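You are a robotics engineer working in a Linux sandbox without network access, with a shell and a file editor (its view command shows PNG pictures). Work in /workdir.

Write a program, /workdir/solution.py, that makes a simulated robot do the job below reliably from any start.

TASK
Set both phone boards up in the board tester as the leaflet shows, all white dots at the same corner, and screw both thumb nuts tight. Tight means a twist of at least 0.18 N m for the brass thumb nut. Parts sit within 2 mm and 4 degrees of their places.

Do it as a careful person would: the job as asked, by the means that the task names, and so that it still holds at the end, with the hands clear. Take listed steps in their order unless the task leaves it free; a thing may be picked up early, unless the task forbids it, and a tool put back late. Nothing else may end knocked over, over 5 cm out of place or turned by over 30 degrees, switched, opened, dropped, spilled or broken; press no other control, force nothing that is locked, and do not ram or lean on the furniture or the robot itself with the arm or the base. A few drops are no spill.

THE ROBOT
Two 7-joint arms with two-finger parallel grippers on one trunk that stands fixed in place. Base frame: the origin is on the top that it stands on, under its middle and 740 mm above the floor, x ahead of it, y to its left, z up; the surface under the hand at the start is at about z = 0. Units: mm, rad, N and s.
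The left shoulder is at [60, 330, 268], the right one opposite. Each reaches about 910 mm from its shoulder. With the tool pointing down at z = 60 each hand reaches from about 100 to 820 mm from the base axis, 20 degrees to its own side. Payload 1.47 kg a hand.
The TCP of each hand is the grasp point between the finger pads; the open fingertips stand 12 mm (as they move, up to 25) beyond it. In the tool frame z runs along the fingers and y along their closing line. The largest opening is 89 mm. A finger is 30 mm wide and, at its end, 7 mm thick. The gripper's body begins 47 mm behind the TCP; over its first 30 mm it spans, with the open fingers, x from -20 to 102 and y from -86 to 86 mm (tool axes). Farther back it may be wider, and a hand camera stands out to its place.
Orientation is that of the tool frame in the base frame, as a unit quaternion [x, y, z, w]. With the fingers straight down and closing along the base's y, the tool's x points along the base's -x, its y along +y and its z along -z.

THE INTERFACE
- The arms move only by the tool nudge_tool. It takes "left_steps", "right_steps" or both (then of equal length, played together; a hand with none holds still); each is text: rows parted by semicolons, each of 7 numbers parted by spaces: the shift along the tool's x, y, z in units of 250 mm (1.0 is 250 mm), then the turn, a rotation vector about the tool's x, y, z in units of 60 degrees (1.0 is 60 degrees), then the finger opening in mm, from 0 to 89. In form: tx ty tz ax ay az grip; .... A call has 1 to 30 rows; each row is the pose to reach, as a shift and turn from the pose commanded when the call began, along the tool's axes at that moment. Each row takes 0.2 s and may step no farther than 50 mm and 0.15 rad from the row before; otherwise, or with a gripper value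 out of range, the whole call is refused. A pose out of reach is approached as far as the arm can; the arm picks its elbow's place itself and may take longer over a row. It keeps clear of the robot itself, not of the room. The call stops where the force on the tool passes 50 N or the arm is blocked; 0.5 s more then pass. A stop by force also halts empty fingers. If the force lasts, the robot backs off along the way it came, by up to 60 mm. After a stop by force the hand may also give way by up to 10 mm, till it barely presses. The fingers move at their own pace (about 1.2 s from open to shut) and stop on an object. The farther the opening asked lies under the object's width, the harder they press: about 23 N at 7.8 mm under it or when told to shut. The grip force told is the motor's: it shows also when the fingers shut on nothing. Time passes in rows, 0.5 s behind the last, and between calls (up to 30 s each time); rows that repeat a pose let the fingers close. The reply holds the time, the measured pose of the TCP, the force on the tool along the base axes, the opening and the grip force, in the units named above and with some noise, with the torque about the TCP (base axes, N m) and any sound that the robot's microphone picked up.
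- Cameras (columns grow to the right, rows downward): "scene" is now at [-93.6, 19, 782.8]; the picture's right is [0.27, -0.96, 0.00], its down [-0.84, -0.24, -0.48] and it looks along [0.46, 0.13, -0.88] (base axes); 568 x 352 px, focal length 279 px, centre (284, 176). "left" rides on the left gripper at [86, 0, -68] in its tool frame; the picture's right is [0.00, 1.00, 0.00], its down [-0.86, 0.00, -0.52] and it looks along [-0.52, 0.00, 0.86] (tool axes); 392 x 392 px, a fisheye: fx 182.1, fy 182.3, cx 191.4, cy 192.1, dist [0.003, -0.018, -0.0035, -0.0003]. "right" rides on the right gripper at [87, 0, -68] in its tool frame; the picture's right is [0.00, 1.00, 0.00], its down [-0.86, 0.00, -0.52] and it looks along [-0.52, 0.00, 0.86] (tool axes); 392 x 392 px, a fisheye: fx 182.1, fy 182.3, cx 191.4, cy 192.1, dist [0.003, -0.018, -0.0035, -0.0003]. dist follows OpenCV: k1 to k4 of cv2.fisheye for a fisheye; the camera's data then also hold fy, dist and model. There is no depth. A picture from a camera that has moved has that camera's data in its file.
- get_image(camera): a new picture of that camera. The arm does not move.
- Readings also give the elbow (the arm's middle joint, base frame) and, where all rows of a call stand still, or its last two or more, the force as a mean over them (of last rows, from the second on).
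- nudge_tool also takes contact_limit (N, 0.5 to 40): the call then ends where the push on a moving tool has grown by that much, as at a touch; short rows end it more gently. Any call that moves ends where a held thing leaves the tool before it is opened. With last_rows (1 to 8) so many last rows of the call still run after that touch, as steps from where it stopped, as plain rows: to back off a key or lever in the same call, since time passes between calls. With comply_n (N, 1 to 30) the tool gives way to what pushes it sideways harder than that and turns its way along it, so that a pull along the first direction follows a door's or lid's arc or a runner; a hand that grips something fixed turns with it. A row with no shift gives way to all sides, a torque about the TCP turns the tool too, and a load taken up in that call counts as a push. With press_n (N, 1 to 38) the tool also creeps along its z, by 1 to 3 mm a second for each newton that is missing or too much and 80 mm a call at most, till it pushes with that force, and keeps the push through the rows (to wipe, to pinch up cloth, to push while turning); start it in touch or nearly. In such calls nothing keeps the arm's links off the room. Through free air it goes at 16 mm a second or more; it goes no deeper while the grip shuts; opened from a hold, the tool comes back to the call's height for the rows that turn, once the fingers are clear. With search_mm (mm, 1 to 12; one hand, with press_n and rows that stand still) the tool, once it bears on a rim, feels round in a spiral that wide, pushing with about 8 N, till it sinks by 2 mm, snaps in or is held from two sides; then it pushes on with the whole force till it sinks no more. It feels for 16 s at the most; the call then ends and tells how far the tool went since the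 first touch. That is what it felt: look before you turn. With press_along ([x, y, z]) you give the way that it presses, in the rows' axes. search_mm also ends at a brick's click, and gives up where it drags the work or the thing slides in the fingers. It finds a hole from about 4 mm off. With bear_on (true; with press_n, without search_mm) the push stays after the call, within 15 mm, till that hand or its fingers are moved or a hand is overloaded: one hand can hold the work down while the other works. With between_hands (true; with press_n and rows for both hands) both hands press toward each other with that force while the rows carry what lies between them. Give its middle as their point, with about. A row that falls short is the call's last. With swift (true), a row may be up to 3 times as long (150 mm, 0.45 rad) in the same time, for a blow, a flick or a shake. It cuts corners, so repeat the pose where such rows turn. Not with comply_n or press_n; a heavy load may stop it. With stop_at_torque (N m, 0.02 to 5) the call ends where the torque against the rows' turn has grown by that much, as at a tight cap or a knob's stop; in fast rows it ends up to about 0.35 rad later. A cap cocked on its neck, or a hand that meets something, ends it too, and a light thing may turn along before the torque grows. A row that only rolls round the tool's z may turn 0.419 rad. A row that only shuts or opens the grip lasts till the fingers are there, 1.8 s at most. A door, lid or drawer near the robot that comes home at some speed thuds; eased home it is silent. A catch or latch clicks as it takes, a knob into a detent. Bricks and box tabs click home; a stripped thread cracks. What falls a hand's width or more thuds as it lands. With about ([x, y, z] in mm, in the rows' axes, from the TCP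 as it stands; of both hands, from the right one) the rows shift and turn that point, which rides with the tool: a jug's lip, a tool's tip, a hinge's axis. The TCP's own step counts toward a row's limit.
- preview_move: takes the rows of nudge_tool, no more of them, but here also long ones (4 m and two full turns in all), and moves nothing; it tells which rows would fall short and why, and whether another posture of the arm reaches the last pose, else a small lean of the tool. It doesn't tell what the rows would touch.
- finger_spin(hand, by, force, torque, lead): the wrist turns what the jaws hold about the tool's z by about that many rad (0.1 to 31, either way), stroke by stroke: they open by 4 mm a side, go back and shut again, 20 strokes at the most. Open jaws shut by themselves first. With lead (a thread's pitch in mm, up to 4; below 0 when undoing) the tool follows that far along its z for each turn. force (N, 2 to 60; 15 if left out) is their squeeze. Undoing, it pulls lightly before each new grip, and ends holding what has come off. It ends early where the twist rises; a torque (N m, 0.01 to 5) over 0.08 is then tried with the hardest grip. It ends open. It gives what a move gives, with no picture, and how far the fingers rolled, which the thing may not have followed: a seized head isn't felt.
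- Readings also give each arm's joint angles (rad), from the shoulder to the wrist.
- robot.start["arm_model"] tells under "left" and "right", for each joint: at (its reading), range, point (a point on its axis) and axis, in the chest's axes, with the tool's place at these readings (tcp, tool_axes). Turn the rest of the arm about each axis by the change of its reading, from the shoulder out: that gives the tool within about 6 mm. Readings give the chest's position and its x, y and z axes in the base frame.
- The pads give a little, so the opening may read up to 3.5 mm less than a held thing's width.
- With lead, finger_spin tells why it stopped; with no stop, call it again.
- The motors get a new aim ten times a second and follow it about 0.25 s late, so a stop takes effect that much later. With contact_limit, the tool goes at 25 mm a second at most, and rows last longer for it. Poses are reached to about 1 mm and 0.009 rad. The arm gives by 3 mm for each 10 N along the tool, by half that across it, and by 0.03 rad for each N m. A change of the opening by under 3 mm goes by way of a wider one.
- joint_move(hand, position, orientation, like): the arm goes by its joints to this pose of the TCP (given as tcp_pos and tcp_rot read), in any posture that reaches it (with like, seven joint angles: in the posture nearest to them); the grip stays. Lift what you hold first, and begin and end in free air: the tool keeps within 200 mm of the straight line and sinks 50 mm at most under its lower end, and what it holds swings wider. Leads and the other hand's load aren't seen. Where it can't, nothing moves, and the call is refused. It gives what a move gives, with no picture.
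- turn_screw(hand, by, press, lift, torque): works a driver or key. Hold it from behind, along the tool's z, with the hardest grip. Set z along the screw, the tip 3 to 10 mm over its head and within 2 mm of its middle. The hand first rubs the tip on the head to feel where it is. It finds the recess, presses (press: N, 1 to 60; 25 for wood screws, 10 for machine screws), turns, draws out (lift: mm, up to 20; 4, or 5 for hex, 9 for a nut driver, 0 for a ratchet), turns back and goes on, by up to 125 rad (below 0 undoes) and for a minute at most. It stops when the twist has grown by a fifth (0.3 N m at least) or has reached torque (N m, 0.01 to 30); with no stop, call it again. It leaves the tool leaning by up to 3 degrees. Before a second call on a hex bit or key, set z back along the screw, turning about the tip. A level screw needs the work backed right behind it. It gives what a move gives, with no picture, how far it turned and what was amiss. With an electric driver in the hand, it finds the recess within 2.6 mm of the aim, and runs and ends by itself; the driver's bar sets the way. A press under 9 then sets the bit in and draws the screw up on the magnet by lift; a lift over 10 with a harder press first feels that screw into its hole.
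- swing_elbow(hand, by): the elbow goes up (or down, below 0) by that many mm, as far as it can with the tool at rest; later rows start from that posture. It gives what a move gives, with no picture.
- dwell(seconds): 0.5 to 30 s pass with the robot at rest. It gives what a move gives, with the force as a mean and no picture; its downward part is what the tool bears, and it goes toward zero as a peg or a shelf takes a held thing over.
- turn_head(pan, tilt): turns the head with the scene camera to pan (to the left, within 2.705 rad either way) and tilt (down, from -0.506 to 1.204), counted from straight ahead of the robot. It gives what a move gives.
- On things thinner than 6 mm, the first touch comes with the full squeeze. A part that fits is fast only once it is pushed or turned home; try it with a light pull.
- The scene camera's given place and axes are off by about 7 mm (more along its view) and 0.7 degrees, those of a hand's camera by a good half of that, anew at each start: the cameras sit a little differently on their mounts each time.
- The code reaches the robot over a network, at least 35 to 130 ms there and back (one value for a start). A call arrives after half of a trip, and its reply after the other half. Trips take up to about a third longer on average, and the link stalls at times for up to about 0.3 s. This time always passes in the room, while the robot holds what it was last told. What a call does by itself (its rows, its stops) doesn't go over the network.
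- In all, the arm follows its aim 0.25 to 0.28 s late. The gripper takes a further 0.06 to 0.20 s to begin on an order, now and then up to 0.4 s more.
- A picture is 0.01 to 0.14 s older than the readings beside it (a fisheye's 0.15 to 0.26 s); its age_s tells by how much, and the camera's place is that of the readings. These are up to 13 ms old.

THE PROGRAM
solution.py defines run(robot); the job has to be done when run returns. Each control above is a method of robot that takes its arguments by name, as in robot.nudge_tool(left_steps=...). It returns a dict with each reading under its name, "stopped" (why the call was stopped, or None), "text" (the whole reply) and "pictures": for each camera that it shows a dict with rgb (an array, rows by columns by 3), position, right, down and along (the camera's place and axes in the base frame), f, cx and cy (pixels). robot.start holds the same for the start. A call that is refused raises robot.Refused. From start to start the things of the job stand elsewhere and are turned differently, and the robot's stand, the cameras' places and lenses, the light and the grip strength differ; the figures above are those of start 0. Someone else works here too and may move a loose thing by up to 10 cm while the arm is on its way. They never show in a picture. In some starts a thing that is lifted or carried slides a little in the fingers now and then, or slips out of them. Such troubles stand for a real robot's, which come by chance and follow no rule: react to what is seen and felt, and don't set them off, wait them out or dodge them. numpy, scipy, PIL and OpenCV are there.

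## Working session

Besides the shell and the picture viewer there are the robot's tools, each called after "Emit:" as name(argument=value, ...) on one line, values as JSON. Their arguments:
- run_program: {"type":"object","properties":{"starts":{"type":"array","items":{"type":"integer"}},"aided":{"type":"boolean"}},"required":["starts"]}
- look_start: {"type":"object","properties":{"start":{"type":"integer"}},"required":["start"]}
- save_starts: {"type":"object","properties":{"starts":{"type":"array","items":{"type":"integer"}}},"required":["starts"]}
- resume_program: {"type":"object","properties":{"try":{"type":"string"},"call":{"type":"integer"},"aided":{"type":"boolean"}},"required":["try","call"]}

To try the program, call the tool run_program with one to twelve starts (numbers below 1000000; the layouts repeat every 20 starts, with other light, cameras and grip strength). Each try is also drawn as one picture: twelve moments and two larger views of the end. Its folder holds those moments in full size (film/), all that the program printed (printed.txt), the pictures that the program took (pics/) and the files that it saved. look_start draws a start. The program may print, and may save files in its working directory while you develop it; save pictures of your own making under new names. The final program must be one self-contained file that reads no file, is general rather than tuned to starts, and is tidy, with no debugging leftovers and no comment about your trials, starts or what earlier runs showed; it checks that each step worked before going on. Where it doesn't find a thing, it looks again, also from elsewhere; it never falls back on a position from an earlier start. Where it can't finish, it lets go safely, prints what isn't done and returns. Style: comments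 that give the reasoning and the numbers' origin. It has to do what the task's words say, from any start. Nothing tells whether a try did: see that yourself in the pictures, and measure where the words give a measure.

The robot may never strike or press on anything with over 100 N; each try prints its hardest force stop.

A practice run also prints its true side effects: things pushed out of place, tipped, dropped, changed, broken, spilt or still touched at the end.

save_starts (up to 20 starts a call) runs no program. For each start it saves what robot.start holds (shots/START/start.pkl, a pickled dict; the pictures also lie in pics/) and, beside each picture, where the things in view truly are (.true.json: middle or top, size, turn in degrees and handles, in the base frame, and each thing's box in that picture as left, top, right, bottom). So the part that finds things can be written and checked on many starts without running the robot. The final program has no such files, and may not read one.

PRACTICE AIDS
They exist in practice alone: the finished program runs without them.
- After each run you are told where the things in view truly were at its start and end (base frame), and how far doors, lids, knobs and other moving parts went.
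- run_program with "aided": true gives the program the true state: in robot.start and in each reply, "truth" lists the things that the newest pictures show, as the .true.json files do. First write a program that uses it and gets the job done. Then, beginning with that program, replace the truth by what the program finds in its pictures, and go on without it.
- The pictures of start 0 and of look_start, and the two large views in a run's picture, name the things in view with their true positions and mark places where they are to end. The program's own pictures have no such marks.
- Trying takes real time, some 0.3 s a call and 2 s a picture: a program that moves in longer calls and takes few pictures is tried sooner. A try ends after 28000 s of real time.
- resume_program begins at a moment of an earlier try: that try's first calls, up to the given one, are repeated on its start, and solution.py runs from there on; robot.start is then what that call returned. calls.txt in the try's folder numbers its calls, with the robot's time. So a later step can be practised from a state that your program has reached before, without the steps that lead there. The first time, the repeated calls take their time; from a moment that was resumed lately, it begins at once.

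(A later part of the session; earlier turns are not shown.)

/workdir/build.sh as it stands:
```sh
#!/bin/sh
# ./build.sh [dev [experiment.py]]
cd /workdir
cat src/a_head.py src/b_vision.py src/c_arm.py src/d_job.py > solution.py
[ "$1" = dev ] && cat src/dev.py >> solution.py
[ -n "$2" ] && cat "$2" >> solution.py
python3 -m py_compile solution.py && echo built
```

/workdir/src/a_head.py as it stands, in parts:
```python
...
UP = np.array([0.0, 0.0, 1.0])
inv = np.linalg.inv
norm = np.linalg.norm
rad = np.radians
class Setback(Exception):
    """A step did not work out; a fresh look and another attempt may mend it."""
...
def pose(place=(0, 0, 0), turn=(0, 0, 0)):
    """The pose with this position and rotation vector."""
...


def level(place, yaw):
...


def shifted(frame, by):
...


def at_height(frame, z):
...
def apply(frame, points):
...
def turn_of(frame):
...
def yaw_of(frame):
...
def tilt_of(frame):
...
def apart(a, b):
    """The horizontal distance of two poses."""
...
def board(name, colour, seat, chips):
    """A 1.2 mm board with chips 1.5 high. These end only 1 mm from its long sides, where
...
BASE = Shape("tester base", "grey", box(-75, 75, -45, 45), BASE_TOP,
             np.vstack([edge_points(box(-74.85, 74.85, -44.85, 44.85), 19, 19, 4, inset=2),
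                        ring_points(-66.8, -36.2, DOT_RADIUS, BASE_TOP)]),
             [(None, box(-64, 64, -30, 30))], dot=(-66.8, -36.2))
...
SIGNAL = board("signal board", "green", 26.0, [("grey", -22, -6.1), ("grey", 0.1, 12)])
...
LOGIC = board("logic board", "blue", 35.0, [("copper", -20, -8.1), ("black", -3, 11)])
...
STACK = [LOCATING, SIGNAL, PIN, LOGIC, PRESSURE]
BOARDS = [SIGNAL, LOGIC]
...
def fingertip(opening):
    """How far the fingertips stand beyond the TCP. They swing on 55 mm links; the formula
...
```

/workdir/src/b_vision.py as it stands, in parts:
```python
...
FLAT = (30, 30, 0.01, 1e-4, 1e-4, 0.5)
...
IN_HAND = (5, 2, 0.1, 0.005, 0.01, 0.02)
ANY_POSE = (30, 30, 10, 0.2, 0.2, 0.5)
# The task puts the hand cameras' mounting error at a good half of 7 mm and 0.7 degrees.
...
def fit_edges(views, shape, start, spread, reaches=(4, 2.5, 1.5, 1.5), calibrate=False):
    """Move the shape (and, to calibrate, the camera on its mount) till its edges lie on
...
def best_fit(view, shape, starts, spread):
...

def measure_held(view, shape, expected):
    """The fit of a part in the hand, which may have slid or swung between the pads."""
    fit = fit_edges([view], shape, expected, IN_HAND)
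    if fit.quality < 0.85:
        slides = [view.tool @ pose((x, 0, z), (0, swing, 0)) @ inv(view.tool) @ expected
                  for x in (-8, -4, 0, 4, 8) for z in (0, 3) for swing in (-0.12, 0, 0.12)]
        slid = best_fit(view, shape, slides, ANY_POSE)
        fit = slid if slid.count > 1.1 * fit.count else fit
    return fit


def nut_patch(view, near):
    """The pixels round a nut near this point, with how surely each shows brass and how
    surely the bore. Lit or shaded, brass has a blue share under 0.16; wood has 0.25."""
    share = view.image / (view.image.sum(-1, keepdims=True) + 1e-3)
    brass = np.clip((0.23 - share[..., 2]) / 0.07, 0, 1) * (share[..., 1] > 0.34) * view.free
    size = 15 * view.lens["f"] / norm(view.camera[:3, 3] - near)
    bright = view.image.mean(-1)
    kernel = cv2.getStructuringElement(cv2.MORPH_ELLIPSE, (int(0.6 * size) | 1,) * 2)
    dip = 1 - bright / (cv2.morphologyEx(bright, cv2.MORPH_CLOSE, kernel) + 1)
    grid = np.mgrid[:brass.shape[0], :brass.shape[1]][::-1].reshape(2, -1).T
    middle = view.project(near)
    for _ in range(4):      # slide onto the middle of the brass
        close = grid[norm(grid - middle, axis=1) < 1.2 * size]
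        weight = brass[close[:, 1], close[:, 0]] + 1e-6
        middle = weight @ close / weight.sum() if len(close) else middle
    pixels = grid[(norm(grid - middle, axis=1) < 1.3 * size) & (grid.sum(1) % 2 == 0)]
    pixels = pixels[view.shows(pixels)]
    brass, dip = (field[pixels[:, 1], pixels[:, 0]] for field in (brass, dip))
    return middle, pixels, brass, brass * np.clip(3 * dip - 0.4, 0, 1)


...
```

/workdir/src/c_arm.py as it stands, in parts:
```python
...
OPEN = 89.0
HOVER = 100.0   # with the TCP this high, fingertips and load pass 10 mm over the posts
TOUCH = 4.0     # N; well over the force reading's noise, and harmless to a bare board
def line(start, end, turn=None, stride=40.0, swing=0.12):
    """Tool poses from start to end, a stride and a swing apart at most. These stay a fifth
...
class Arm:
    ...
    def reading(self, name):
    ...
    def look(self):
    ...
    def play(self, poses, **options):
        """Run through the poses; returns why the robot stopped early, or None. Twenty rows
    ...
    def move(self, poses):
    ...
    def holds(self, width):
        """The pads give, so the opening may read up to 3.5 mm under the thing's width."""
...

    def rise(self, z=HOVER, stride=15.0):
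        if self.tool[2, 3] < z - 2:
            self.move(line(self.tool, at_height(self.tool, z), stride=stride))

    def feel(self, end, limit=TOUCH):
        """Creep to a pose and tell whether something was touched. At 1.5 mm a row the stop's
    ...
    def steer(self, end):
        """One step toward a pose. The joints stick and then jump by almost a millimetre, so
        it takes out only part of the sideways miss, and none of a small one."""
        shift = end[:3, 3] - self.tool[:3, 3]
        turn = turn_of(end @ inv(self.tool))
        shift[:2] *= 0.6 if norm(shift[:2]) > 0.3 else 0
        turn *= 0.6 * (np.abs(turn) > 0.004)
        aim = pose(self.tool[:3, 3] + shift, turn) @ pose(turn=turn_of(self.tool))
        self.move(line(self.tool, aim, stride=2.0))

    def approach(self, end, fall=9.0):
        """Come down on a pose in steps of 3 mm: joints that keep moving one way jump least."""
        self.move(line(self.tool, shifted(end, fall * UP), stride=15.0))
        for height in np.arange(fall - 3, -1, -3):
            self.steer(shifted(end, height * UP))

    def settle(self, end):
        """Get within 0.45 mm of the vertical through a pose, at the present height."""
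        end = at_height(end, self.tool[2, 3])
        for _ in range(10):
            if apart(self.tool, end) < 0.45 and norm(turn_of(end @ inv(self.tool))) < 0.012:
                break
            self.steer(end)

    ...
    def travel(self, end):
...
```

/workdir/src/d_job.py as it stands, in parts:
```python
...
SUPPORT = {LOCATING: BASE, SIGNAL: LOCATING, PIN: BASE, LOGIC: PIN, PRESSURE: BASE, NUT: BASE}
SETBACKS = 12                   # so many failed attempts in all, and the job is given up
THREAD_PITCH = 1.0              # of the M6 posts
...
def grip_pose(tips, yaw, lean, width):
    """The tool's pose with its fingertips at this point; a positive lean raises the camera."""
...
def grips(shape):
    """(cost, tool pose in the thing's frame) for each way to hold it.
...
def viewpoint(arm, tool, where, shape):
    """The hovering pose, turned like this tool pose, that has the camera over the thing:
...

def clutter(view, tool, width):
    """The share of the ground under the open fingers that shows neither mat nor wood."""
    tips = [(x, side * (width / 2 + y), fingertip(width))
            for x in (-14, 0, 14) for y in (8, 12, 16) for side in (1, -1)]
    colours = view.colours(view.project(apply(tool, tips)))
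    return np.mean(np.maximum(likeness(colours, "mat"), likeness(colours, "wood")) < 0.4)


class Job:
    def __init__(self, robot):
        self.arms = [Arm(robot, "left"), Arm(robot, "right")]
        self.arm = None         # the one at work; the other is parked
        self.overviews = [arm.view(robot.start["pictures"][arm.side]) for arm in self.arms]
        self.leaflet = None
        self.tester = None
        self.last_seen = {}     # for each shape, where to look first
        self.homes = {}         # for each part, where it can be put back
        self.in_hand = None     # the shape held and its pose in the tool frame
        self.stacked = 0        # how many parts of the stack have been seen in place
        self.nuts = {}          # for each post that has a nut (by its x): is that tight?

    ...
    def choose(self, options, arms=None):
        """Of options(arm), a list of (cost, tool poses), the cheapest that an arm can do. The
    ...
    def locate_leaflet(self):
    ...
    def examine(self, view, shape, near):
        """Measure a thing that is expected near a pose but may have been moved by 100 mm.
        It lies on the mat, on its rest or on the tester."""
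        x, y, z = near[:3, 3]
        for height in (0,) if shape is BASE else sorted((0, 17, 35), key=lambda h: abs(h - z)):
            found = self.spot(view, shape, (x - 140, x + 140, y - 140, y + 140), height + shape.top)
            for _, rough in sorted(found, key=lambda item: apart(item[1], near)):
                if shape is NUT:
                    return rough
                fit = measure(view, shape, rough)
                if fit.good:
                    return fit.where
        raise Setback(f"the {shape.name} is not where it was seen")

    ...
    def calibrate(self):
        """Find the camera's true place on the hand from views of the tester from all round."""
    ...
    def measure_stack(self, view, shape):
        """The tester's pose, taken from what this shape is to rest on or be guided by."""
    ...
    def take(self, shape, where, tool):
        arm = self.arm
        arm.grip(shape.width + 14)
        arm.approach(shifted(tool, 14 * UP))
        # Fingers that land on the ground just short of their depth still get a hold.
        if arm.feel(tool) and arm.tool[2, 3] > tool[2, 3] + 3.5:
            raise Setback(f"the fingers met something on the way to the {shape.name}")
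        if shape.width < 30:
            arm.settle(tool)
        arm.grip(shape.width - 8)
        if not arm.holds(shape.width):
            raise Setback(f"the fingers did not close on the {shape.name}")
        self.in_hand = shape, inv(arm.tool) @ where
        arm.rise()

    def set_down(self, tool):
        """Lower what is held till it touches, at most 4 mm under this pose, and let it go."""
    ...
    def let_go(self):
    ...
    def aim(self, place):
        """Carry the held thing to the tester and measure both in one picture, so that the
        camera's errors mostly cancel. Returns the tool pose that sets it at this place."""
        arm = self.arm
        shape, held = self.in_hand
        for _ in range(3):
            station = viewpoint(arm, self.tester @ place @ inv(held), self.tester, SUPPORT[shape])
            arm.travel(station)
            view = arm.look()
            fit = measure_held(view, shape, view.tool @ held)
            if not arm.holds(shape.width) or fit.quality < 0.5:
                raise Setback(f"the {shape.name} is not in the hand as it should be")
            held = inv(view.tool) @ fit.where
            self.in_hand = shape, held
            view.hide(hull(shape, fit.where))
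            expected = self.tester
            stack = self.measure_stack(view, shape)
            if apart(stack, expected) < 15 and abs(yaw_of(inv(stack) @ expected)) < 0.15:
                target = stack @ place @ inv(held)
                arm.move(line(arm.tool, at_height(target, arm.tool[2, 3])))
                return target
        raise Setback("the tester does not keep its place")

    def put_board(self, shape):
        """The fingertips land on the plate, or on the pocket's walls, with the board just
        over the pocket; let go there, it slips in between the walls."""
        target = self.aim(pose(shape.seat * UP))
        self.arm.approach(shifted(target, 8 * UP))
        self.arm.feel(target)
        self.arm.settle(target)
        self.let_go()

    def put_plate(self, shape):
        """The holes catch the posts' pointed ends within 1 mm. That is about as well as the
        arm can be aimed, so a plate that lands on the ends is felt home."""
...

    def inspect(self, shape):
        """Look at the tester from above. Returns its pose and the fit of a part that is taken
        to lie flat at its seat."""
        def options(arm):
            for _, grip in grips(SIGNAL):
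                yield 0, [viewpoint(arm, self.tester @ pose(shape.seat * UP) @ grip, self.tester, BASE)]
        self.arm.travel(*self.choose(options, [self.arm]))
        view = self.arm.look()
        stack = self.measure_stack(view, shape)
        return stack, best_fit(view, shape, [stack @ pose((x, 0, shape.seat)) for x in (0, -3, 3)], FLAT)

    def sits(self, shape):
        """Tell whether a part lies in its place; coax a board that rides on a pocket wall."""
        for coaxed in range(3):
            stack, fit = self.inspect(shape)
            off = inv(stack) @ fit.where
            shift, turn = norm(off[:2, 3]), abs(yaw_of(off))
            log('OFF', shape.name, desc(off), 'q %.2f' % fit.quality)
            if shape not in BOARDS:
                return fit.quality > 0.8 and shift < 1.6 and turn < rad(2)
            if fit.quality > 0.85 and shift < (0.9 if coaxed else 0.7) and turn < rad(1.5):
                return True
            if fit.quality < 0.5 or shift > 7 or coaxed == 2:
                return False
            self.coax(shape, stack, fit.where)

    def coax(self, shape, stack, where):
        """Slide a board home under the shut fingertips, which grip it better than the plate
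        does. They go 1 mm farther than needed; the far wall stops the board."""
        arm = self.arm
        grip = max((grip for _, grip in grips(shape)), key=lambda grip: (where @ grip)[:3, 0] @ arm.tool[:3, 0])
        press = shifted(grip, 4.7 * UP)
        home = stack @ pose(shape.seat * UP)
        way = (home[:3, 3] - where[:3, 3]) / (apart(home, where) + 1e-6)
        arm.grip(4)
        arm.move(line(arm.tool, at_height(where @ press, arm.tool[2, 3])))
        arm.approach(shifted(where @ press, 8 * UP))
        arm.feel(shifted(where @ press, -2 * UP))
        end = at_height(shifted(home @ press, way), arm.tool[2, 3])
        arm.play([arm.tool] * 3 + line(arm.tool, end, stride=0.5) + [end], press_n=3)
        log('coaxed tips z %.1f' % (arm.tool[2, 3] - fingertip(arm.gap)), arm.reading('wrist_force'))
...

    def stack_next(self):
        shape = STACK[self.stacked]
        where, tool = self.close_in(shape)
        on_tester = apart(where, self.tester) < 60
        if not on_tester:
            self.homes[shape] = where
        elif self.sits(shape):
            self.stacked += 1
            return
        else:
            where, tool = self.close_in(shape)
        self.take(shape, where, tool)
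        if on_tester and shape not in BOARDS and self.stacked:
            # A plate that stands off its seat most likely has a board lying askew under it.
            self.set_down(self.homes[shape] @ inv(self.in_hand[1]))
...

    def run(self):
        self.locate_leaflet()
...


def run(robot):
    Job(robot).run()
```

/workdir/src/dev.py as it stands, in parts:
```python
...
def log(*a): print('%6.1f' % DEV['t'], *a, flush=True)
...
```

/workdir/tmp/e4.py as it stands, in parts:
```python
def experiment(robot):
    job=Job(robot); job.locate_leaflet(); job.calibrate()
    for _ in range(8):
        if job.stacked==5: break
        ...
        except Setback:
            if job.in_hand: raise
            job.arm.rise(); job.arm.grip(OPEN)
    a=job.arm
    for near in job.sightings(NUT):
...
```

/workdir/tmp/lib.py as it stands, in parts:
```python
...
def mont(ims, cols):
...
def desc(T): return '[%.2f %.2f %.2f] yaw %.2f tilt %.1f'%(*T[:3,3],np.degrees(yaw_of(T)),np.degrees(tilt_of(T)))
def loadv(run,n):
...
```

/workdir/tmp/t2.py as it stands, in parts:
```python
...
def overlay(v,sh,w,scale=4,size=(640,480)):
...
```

View /workdir/tmp/a.png

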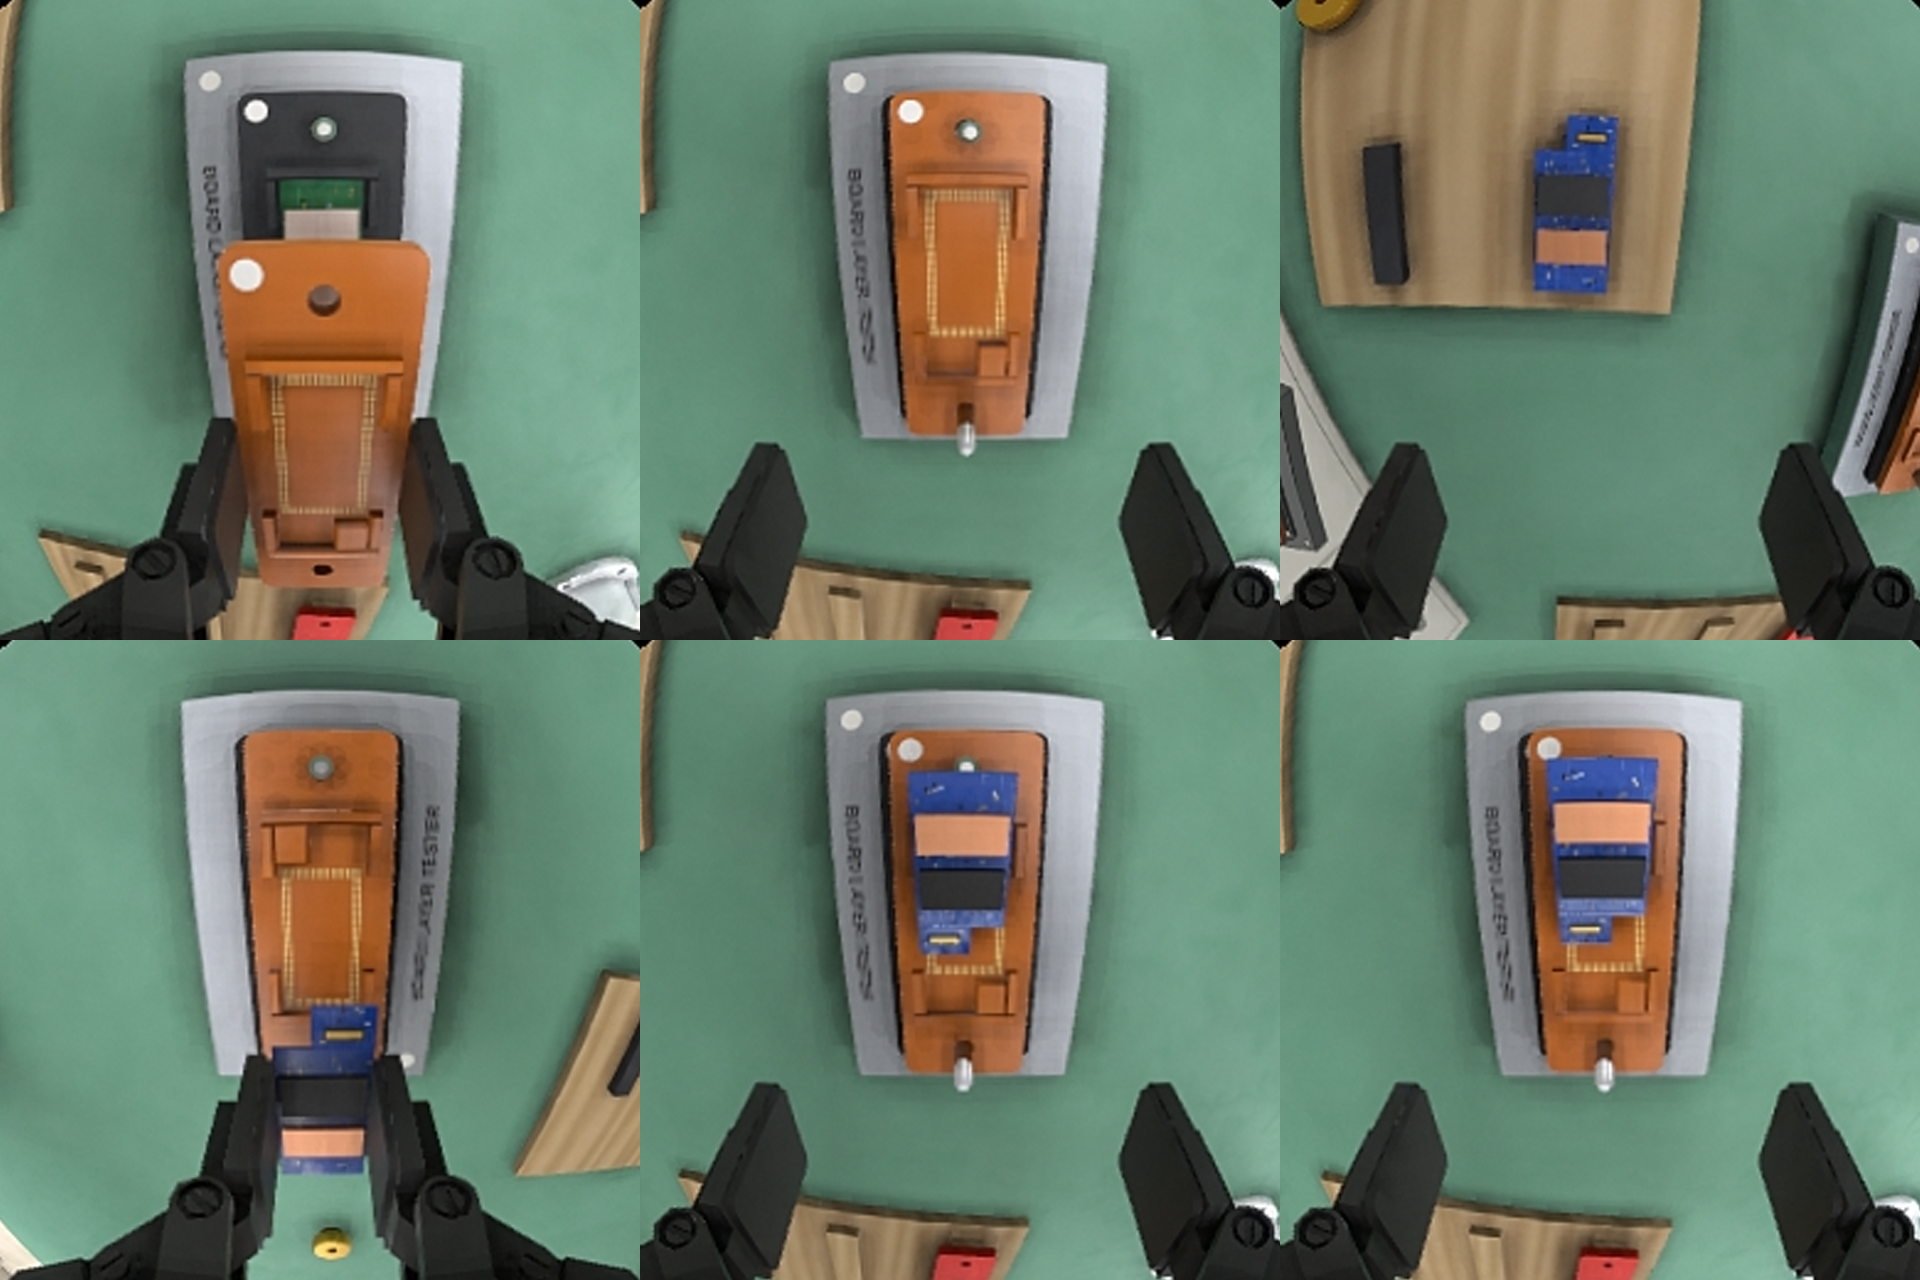

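```bash
cd /workdir && cat > tmp/t10.py <<'EOF'
from lib import *
from t2 import overlay
v=loadv('012_start0',17)
print([t for t in v.truth if 'logic' in t['name']])
e=level((253.6,-13.6,77.0),rad(84.2))
ims=[overlay(v,LOGIC,e)]
f=fit_edges([v],LOGIC,e,IN_HAND); print(desc(f.where),f.quality,f.count); ims.append(overlay(v,LOGIC,f.where))
f=fit_edges([v],LOGIC,e,IN_HAND,(2.5,1.5)); print(desc(f.where),f.quality,f.count)
f=measure_held(v,LOGIC,e); print(desc(f.where),f.quality,f.count); ims.append(overlay(v,LOGIC,f.where))
v=loadv('012_start0',10)
e=level((260.5,56.7,76.3),rad(84.5))
f=fit_edges([v],SIGNAL,e,IN_HAND); print(desc(f.where),f.quality,f.count); ims.append(overlay(v,SIGNAL,f.where))
cv2.imwrite('tmp/a.png',mont(ims,2))
EOF
python3 tmp/t10.py
```

```text
[{'name': 'logic board', 'centre': [253.0, -14.0, 79.0], 'size': [62.0, 26.0, 3.0], 'yaw': 84.0, 'tilt': 0, 'foot_top_z': [77.0, 80.0]}]
[253.49 -15.33 77.00] yaw 84.50 tilt 0.6 0.9803921568627451 50
[253.46 -15.33 77.00] yaw 84.44 tilt 0.6 0.9807692307692307 51
[253.49 -15.33 77.00] yaw 84.50 tilt 0.6 0.9803921568627451 50
[260.88 56.70 76.29] yaw 84.55 tilt 1.1 1.0 49
```

View /workdir/tmp/a.png

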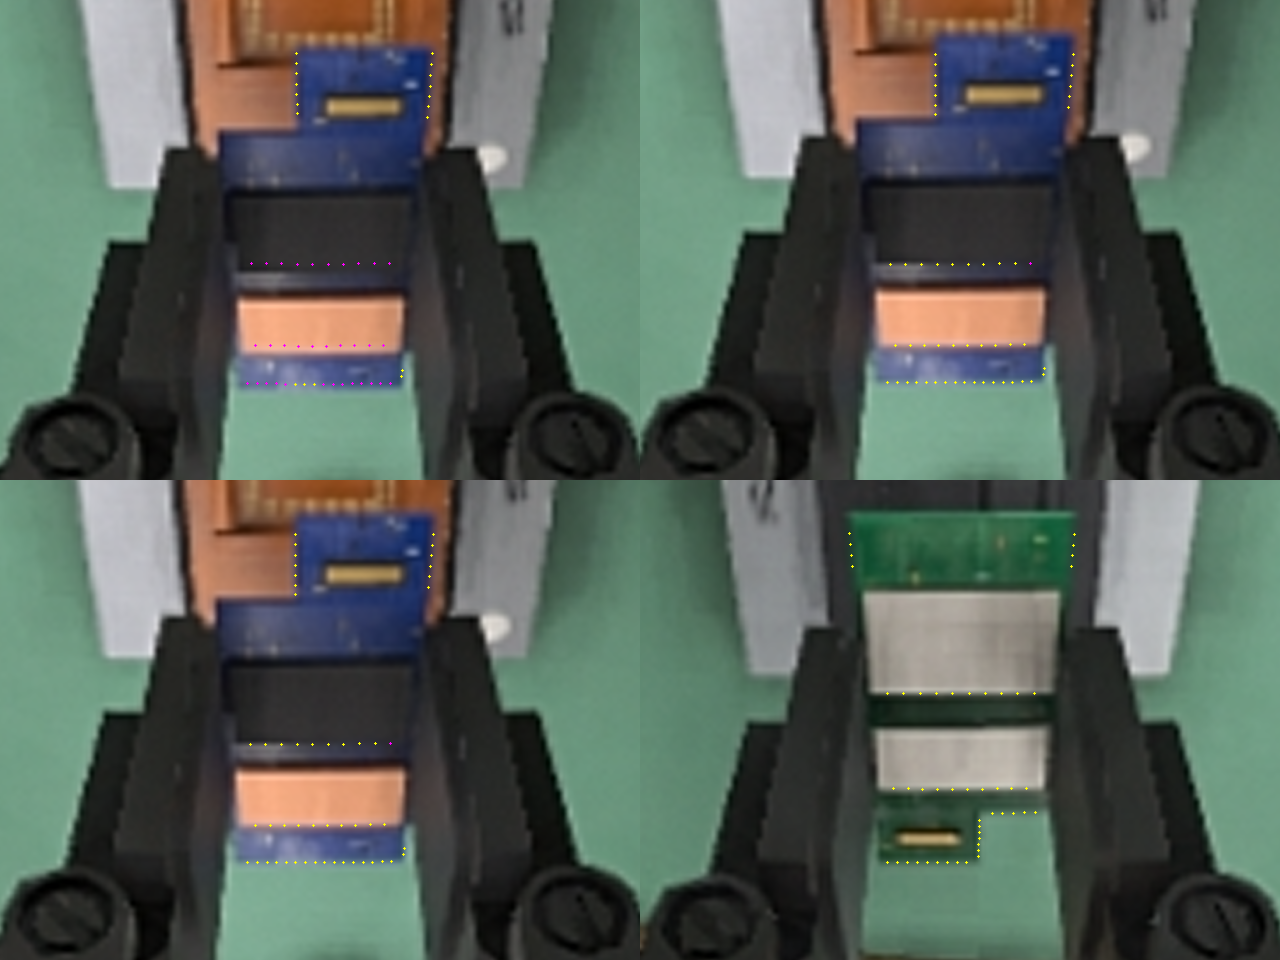

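```bash
cd /workdir && python3 - <<'EOF'
import re
p='src/b_vision.py'; s=open(p).read()
old=s[s.index("def measure_held("):s.index("def nut_patch(")]
new='''def measure_held(view, shape, expected):
    """The fit of a part in the hand, which may have slid or swung between the pads. A fit
    over 10 mm away has taken one chip's edge for the next one's."""
    def slid(x, z=0, swing=0):
        return view.tool @ pose((x, 0, z), (0, swing, 0)) @ inv(view.tool) @ expected

    fit = best_fit(view, shape, [slid(x) for x in (0, -2, 2)], IN_HAND)
    if fit.quality < 0.85:
        for start in [slid(x, z, swing) for x in (-7, -3.5, 0, 3.5, 7) for z in (0, 3)
                      for swing in (-0.15, 0, 0.15)]:
            other = fit_edges([view], shape, start, SLID, (3, 2, 1.5))
            near = norm(other.where[:3, 3] - expected[:3, 3]) < 10
            if near and other.quality > 0.8 and other.count > 1.05 * fit.count:
                fit = other
    return fit


'''
s=s.replace(old,new)
s=s.replace('''ANY_POSE = (30''','''SLID = (3, 1, 1.5, 0.005, 0.1, 0.02)
ANY_POSE = (30''')
open(p,'w').write(s)

p='src/c_arm.py'; s=open(p).read()
s=s.replace('''    def rise(self, z=HOVER, stride=15.0):
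        if self.tool[2, 3] < z - 2:
            self.move(line(self.tool, at_height(self.tool, z), stride=stride))
''','''    def rise(self, z=HOVER):
        """Straight up. A call also ends where something leaves the fingers, so it is repeated."""
        for _ in range(3):
            if self.tool[2, 3] < z - 3:
                self.play(line(self.tool, at_height(self.tool, z), stride=15.0))
        if self.tool[2, 3] < z - 10:
            raise Setback(f"the {self.side} hand does not come up")
''')
s=s.replace('''        self.move(line(self.tool, aim, stride=2.0))

    def approach(self, end, fall=9.0):
        """Come down on a pose in steps of 3 mm: joints that keep moving one way jump least."""
        self.move(line(self.tool, shifted(end, fall * UP), stride=15.0))
        for height in np.arange(fall - 3, -1, -3):
            self.steer(shifted(end, height * UP))
''','''        return self.play(line(self.tool, aim, stride=2.0), contact_limit=2 * TOUCH)

    def approach(self, end, fall=9.0):
        """Come down on a pose, or till something is met; the last steps are of 3 mm, since
        joints that keep moving one way jump least."""
        if not self.play(line(self.tool, shifted(end, fall * UP), stride=5.0), contact_limit=TOUCH):
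            for height in np.arange(fall - 3, -1, -3):
                if self.steer(shifted(end, height * UP)):
                    break
''')
open(p,'w').write(s)

p='src/d_job.py'; s=open(p).read()
s=s.replace('''                if fit.good:
                    return fit.where
        raise Setback(f"the {shape.name} is not where it was seen")''','''                if fit.good:
                    return grounded(view, shape, fit.where)
        raise Setback(f"the {shape.name} is not where it was seen")''')
s=s.replace('''def clutter(''','''def grounded(view, shape, where):
    """Blur makes a height taken from apparent size err by a millimetre or so. A thing that
    lies flat within 2 mm of the mat, a rest or a rest's riser is taken to lie on it."""
    for z in LEVELS:
        if abs(where[2, 3] - z) < 2 and tilt_of(where) < 0.03:
            return fit_edges([view], shape, level((*where[:2, 3], z), yaw_of(where)), FLAT).where
    return where


def clutter(''')
s=s.replace('''SETBACKS = 12 ''','''LEVELS = (0.0, 9.0, 17.0)       # the mat, a wooden rest, and a riser on that
SETBACKS = 12 ''')
s=s.replace('''        self.in_hand = shape, inv(arm.tool) @ where
        arm.rise()
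''','''        # The view from above told the place along the pads better than a view of the held
        # thing can. The difference is kept, to correct later views by.
        self.in_hand = shape, inv(arm.tool) @ where
        off = inv(measure_held(arm.look(), shape, where).where) @ where
        self.bias = pose((off[0, 3], 0, 0), (0, turn_of(off)[1], 0))
        log('BIAS', desc(off))
        arm.rise()
''')
s=s.replace('''            fit = measure_held(view, shape, view.tool @ held)
            if not arm.holds(shape.width) or fit.quality < 0.5:
                raise Setback(f"the {shape.name} is not in the hand as it should be")
            held = inv(view.tool) @ fit.where
''','''            fit = measure_held(view, shape, view.tool @ held @ inv(self.bias))
            if not arm.holds(shape.width) or fit.quality < 0.7:
                raise Setback(f"the {shape.name} is not in the hand as it should be")
            log('SLIDE', desc(inv(held) @ inv(view.tool) @ fit.where @ self.bias))
            held = inv(view.tool) @ fit.where @ self.bias
''')
s=s.replace('''        self.stacked = 0        # how''','''        self.bias = np.eye(4)   # from where a held thing seems to be to where it is
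        self.stacked = 0        # how''')
s=s.replace('''        self.arm.feel(target)
        self.arm.settle(target)
        self.let_go()
''','''        self.arm.feel(target)
        if self.arm.tool[2, 3] > target[2, 3] + 5:      # the walls are 3 mm high
            raise Setback(f"the {shape.name} met something over its pocket")
        self.arm.settle(target)
        self.let_go()
''')
old=s[s.index("    def inspect(self, shape):"):s.index("    def stack_next(self):")]
new='''    def inspect(self, shape):
        """Look at the tester from above. Returns the view and the tester's pose."""
        def options(arm):
            for _, grip in grips(SIGNAL):
                tool = self.tester @ pose(shape.seat * UP) @ grip
                yield 0, [viewpoint(arm, tool, self.tester, BASE)]
        self.arm.travel(*self.choose(options, [self.arm]))
        view = self.arm.look()
        return view, self.measure_stack(view, shape)

    def sits(self, shape):
        """Tell whether a part lies in its place; coax a board that lies just beside it."""
        for coaxed in range(4):
            view, stack = self.inspect(shape)
            seat = stack @ pose(shape.seat * UP)
            fit = fit_edges([view], shape, seat, FLAT)
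            off = inv(seat) @ fit.where
            shift, turn = norm(off[:2, 3]), abs(yaw_of(off))
            free = fit_edges([view], shape, seat, ANY_POSE)
            log('OFF', shape.name, desc(off), 'q %.2f' % fit.quality, '| free', desc(inv(seat) @ free.where), 'q %.2f' % free.quality)
            if shape not in BOARDS:
                return fit.quality > 0.75 and shift < 1.6 and turn < rad(2)
            if fit.quality > 0.85 and shift < (0.9 if coaxed else 0.7) and turn < rad(1.5):
                return True
            where = self.last_seen[shape] = self.examine(view, shape, seat)
            if apart(where, seat) > 25 or abs(yaw_of(inv(seat) @ where)) > rad(20):
                break
            if coaxed < 3:
                self.coax(shape, where, seat)
        return False

    def coax(self, shape, where, goal):
        """Slide a board under the shut fingertips, which grip it better than the ground does.
        They go 1 mm farther than needed; in a pocket the far wall stops the board."""
        arm = self.arm
        turn = np.pi * (where[:3, 0] @ arm.tool[:3, 0] < 0)
        start, end = (grip_pose(apply(item, 2.7 * UP), yaw_of(item) + turn, 0, 0)
                      for item in (where, goal))
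        way = (goal[:3, 3] - where[:3, 3]) * (1, 1, 0) / (apart(goal, where) + 1e-6)
        arm.grip(4)
        arm.travel(at_height(start, HOVER))
        arm.approach(shifted(start, 12 * UP))
        arm.feel(shifted(start, -3 * UP))
        end = at_height(shifted(end, way), arm.tool[2, 3])
        arm.play([arm.tool] * 3 + line(arm.tool, end, stride=0.5) + [end], press_n=3)
        log('coaxed tips z %.1f' % (arm.tool[2, 3] - fingertip(arm.gap)), arm.reading('wrist_force'))
        arm.rise()
        arm.grip(OPEN)

'''
s=s.replace(old,new)
old=s[s.index("    def run(self):"):s.index("def run(robot):")]
new='''    def recover(self):
        """Empty the hand and bring it up, whatever went wrong."""
        arm = self.arm
        if self.in_hand:
            shape, held = self.in_hand
            if arm.holds(shape.width):
                arm.rise()
                return self.set_down(self.homes[shape] @ inv(held))
            self.last_seen[shape] = at_height(arm.tool @ held, 0)
            self.in_hand = None
        if arm.gap < OPEN - 12:
            arm.grip(arm.gap + 12)
        arm.rise()
        arm.grip(OPEN)

    def run(self):
        self.locate_leaflet()
        self.calibrate()
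        while self.stacked < len(STACK):
            self.stack_next()


'''
s=s.replace(old,new)
open(p,'w').write(s)

p='tmp/e4.py'; s=open(p).read()
s=s.replace('''            if job.in_hand: raise
            job.arm.rise(); job.arm.grip(OPEN)
''','''            job.recover()
''').replace("range(8)","range(10)")
open(p,'w').write(s)
EOF
./build.sh dev tmp/e4.py
```

```text
built
```

Emit:
run_program(starts=[0,1], aided=true)

```text
start 0: the program ran to its end; ended at 557 s after 318 calls; force stops 0; side effects: none; picture: runs/013_start0/film.png
truly, at the start (base frame, mm): tester base middle [256.0, 22.0, 29.0], turned 85.0 degrees; locating plate middle [370.0, 289.0, 22.0], turned -103.0 degrees; signal board middle [489.0, -83.0, 19.0], turned -101.0 degrees; pin plate middle [453.0, 270.0, 22.0], turned -103.0 degrees; logic board middle [418.0, -69.0, 19.0], turned -101.0 degrees; pressure plate middle [287.0, 308.0, 21.0], turned -103.0 degrees; brass thumb nut middle [241.0, -213.0, 8.0], turned -54.0 degrees; brass thumb nut middle [493.0, -173.0, 17.0], turned -91.0 degrees; board rest middle [448.0, -103.0, 9.0], turned -101.0 degrees; plate rest middle [370.0, 289.0, 9.0], turned -103.0 degrees; board tester leaflet middle [659.0, 14.0, 133.0], turned -88.0 degrees
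truly, at the end (base frame, mm): tester base middle [256.0, 24.0, 29.0], turned 83.0 degrees; locating plate middle [256.0, 23.0, 25.0], turned 83.0 degrees; pin plate middle [256.0, 23.0, 34.0], turned 83.0 degrees; logic board middle [256.0, 23.0, 37.0], turned 83.0 degrees; pressure plate middle [256.0, 24.0, 46.0], turned 83.0 degrees; brass thumb nut middle [241.0, -213.0, 8.0], turned -54.0 degrees; brass thumb nut middle [261.0, 71.0, 53.0], turned 57.0 degrees; plate rest middle [370.0, 289.0, 9.0], turned -103.0 degrees; board rest middle [448.0, -103.0, 9.0], turned -101.0 degrees; board tester leaflet middle [659.0, 14.0, 133.0], turned -88.0 degrees
 'size': [26.0, 26.0, 15.0], 'yaw': -54.0, 'tilt': 0, 'foot_top_z': [48.0, 63.0]}]
 516.0 #312 finger_spin {'hand': 'left', 'by': 25, 'lead': 1.0, 'torque': 0.3} 
      t: 516.0 | left_tcp_pos: [261.7, 71.0, 75.7] | left_tcp_rot: [0.567, 0.824, 0.001, -0.003] | left_wrist_force: [0.0, 0.7, 0.0] | left_mean force: [-0.14, 0.3, -0.09] | left_wrist_torque: [0.02, -0.02, -0.01] | left_finger_gap: 38.4 | left_finger_force: 0.1 | left_joint angles: [1.95, -0.354, -1.107, 2.709, -0.52, 0.672, -3.054] | left_elbow: [131.0, 387.6, 550.4] | fingers rolled: 15.01 | strokes: 7 | stopped: it turns too hard, or the strokes slip, at about 0.24 N m
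 516.0        spin nut [47.71 0.98 43.27] yaw 28.16 tilt 0.6 tool [261.7 71.0 75.7] yaw 110.9 lean [0.1 0.3] F [0.0, 0.7, 0.0] T [0.02, -0.02, -0.01] j7 -175
 516.0 [{'name': 'tester base', 'centre': [256.0, 24.0, 29.0], 'size': [150.0, 90.0, 58.0], 'yaw': 83.0, 'tilt': 0, 'foot_top_z': [0.0, 58.0]}, {'name': 'brass thumb nut', 'centre': [241.0, -213.0, 8.0], 'size': [26.0, 26.0, 15.0], 'yaw': -54.0, 'tilt': 0, 'foot_top_z': [0.0, 15.0]}, {'name': 'brass thumb nut', 'centre': [261.0, 71.0, 53.0], 'size': [26.0, 26.0, 15.0], 'yaw': 99.0, 'tilt': 0, 'foot_top_z': [46.0, 61.0]}]
 555.3 #314 finger_spin {'hand': 'left', 'by': 25, 'lead': 1.0, 'torque': 0.3} 
      t: 555.3 | left_tcp_pos: [261.8, 71.5, 74.5] | left_tcp_rot: [-0.34, 0.94, 0.002, -0.002] | left_wrist_force: [0.3, 0.6, -0.3] | left_mean force: [0.03, -0.12, -0.15] | left_wrist_torque: [-0.02, -0.02, -0.03] | left_finger_gap: 38.4 | left_finger_force: 0.0 | left_joint angles: [1.379, -0.195, -0.496, 2.733, -0.162, 0.592, -1.421] | left_elbow: [81.0, 346.3, 565.0] | fingers rolled: 5.428 | strokes: 4 | stopped: the twist at the wrist rose to the torque asked for
 555.3        spin nut [48.29 0.11 42.06] yaw 136.99 tilt 0.4 tool [261.8 71.5 74.5] yaw -140.2 lean [-0.3  0.1] F [0.3, 0.6, -0.3] T [-0.02, -0.02, -0.03] j7 -81
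 555.3 [{'name': 'tester base', 'centre': [256.0, 24.0, 29.0], 'size': [150.0, 90.0, 58.0], 'yaw': 83.0, 'tilt': 0, 'foot_top_z': [0.0, 58.0]}, {'name': 'brass thumb nut', 'centre': [241.0, -213.0, 8.0], 'size': [26.0, 26.0, 15.0], 'yaw': -54.0, 'tilt': 0, 'foot_top_z': [0.0, 15.0]}, {'name': 'brass thumb nut', 'centre': [261.0, 71.0, 53.0], 'size': [26.0, 26.0, 15.0], 'yaw': 57.0, 'tilt': 0, 'foot_top_z': [46.0, 61.0]}]
 557.1 #318 look 33 left [262.1 72.1 99.9] yaw -140.1 lean [-0.4  0.1] j7 -80 elbow z 565
 557.1 END real 844 s, calls 318, looks 33

start 1: the program ran to its end; ended at 488 s after 303 calls; force stops 0; side effects: none; picture: runs/013_start1/film.png
truly, at the start (base frame, mm): tester base middle [305.0, 63.0, 29.0], turned -82.0 degrees; locating plate middle [334.0, 304.0, 22.0], turned -95.0 degrees; signal board middle [427.0, -123.0, 19.0], turned -98.0 degrees; pin plate middle [419.0, 296.0, 22.0], turned -95.0 degrees; logic board middle [356.0, -114.0, 19.0], turned -98.0 degrees; pressure plate middle [249.0, 312.0, 21.0], turned -95.0 degrees; brass thumb nut middle [158.0, -149.0, 8.0], turned -84.0 degrees; brass thumb nut middle [437.0, -215.0, 17.0], turned 73.0 degrees; board tester leaflet middle [589.0, -7.0, 133.0], turned -89.0 degrees; board rest middle [388.0, -146.0, 9.0], turned -98.0 degrees; plate rest middle [334.0, 304.0, 9.0], turned -95.0 degrees
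truly, at the end (base frame, mm): tester base middle [305.0, 63.0, 29.0], turned -82.0 degrees; locating plate middle [305.0, 63.0, 25.0], turned -82.0 degrees; pin plate middle [305.0, 63.0, 34.0], turned -82.0 degrees; logic board middle [306.0, 63.0, 37.0], turned -82.0 degrees; pressure plate middle [305.0, 63.0, 46.0], turned -82.0 degrees; brass thumb nut middle [158.0, -149.0, 8.0], turned -84.0 degrees; brass thumb nut middle [312.0, 15.0, 53.0], turned -132.0 degrees; board rest middle [388.0, -147.0, 9.0], turned -98.0 degrees; board tester leaflet middle [589.0, -7.0, 133.0], turned -89.0 degrees; plate rest middle [334.0, 304.0, 9.0], turned -95.0 degrees
0, 15.0]}, {'name': 'brass thumb nut', 'centre': [312.0, 15.0, 56.0], 'size': [26.0, 26.0, 15.0], 'yaw': 143.0, 'tilt': 0, 'foot_top_z': [49.0, 64.0]}]
 461.2 #297 finger_spin {'hand': 'left', 'by': 25, 'lead': 1.0, 'torque': 0.3} 
      t: 461.2 | left_tcp_pos: [312.6, 14.7, 74.8] | left_tcp_rot: [0.195, 0.981, 0.005, -0.002] | left_wrist_force: [0.2, 0.1, 1.4] | left_mean force: [-0.03, -0.12, 0.13] | left_wrist_torque: [0.01, -0.01, 0.02] | left_finger_gap: 38.3 | left_finger_force: 0.1 | left_joint angles: [0.384, 0.066, 0.51, 2.47, -0.066, 0.623, -2.588] | left_elbow: [112.7, 283.6, 558.0] | fingers rolled: 15.708 | strokes: 6
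 461.2        spin nut [47.47 -0.11 43.32] yaw -120.96 tilt 0.8 tool [312.6 14.7 74.8] yaw 157.5 lean [-0.5  0.3] F [0.2, 0.1, 1.4] T [0.01, -0.01, 0.02] j7 -148
 461.2 [{'name': 'tester base', 'centre': [305.0, 63.0, 29.0], 'size': [150.0, 90.0, 58.0], 'yaw': -82.0, 'tilt': 0, 'foot_top_z': [0.0, 58.0]}, {'name': 'brass thumb nut', 'centre': [158.0, -149.0, 8.0], 'size': [26.0, 26.0, 15.0], 'yaw': -84.0, 'tilt': 0, 'foot_top_z': [0.0, 15.0]}, {'name': 'brass thumb nut', 'centre': [312.0, 15.0, 54.0], 'size': [26.0, 26.0, 15.0], 'yaw': -37.0, 'tilt': 0, 'foot_top_z': [46.0, 61.0]}]
 486.3 #299 finger_spin {'hand': 'left', 'by': 25, 'lead': 1.0, 'torque': 0.3} 
      t: 486.3 | left_tcp_pos: [312.4, 14.4, 74.3] | left_tcp_rot: [0.873, -0.487, -0.004, -0.006] | left_wrist_force: [0.6, 0.1, 1.0] | left_mean force: [0.1, 0.27, 0.09] | left_wrist_torque: [-0.03, -0.02, -0.03] | left_finger_gap: 38.3 | left_finger_force: 0.0 | left_joint angles: [0.489, 0.066, 0.408, 2.468, -0.059, 0.625, -0.073] | left_elbow: [109.6, 277.6, 559.7] | fingers rolled: 1.047 | strokes: 3 | stopped: the twist at the wrist rose to the torque asked for
 486.3        spin nut [50.16 0.44 42.79] yaw 23.21 tilt 0.6 tool [312.4 14.4 74.3] yaw -58.3 lean [ 0.4 -0.7] F [0.6, 0.1, 1.0] T [-0.03, -0.02, -0.03] j7 -4
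 486.3 [{'name': 'tester base', 'centre': [305.0, 63.0, 29.0], 'size': [150.0, 90.0, 58.0], 'yaw': -82.0, 'tilt': 0, 'foot_top_z': [0.0, 58.0]}, {'name': 'brass thumb nut', 'centre': [158.0, -149.0, 8.0], 'size': [26.0, 26.0, 15.0], 'yaw': -84.0, 'tilt': 0, 'foot_top_z': [0.0, 15.0]}, {'name': 'brass thumb nut', 'centre': [312.0, 15.0, 53.0], 'size': [26.0, 26.0, 15.0], 'yaw': -132.0, 'tilt': 0, 'foot_top_z': [46.0, 61.0]}]
 488.1 #303 look 32 left [312.5 15.8 99.5] yaw -58.3 lean [ 0.2 -0.6] j7 -6 elbow z 564
 488.1 END real 737 s, calls 303, looks 32
```

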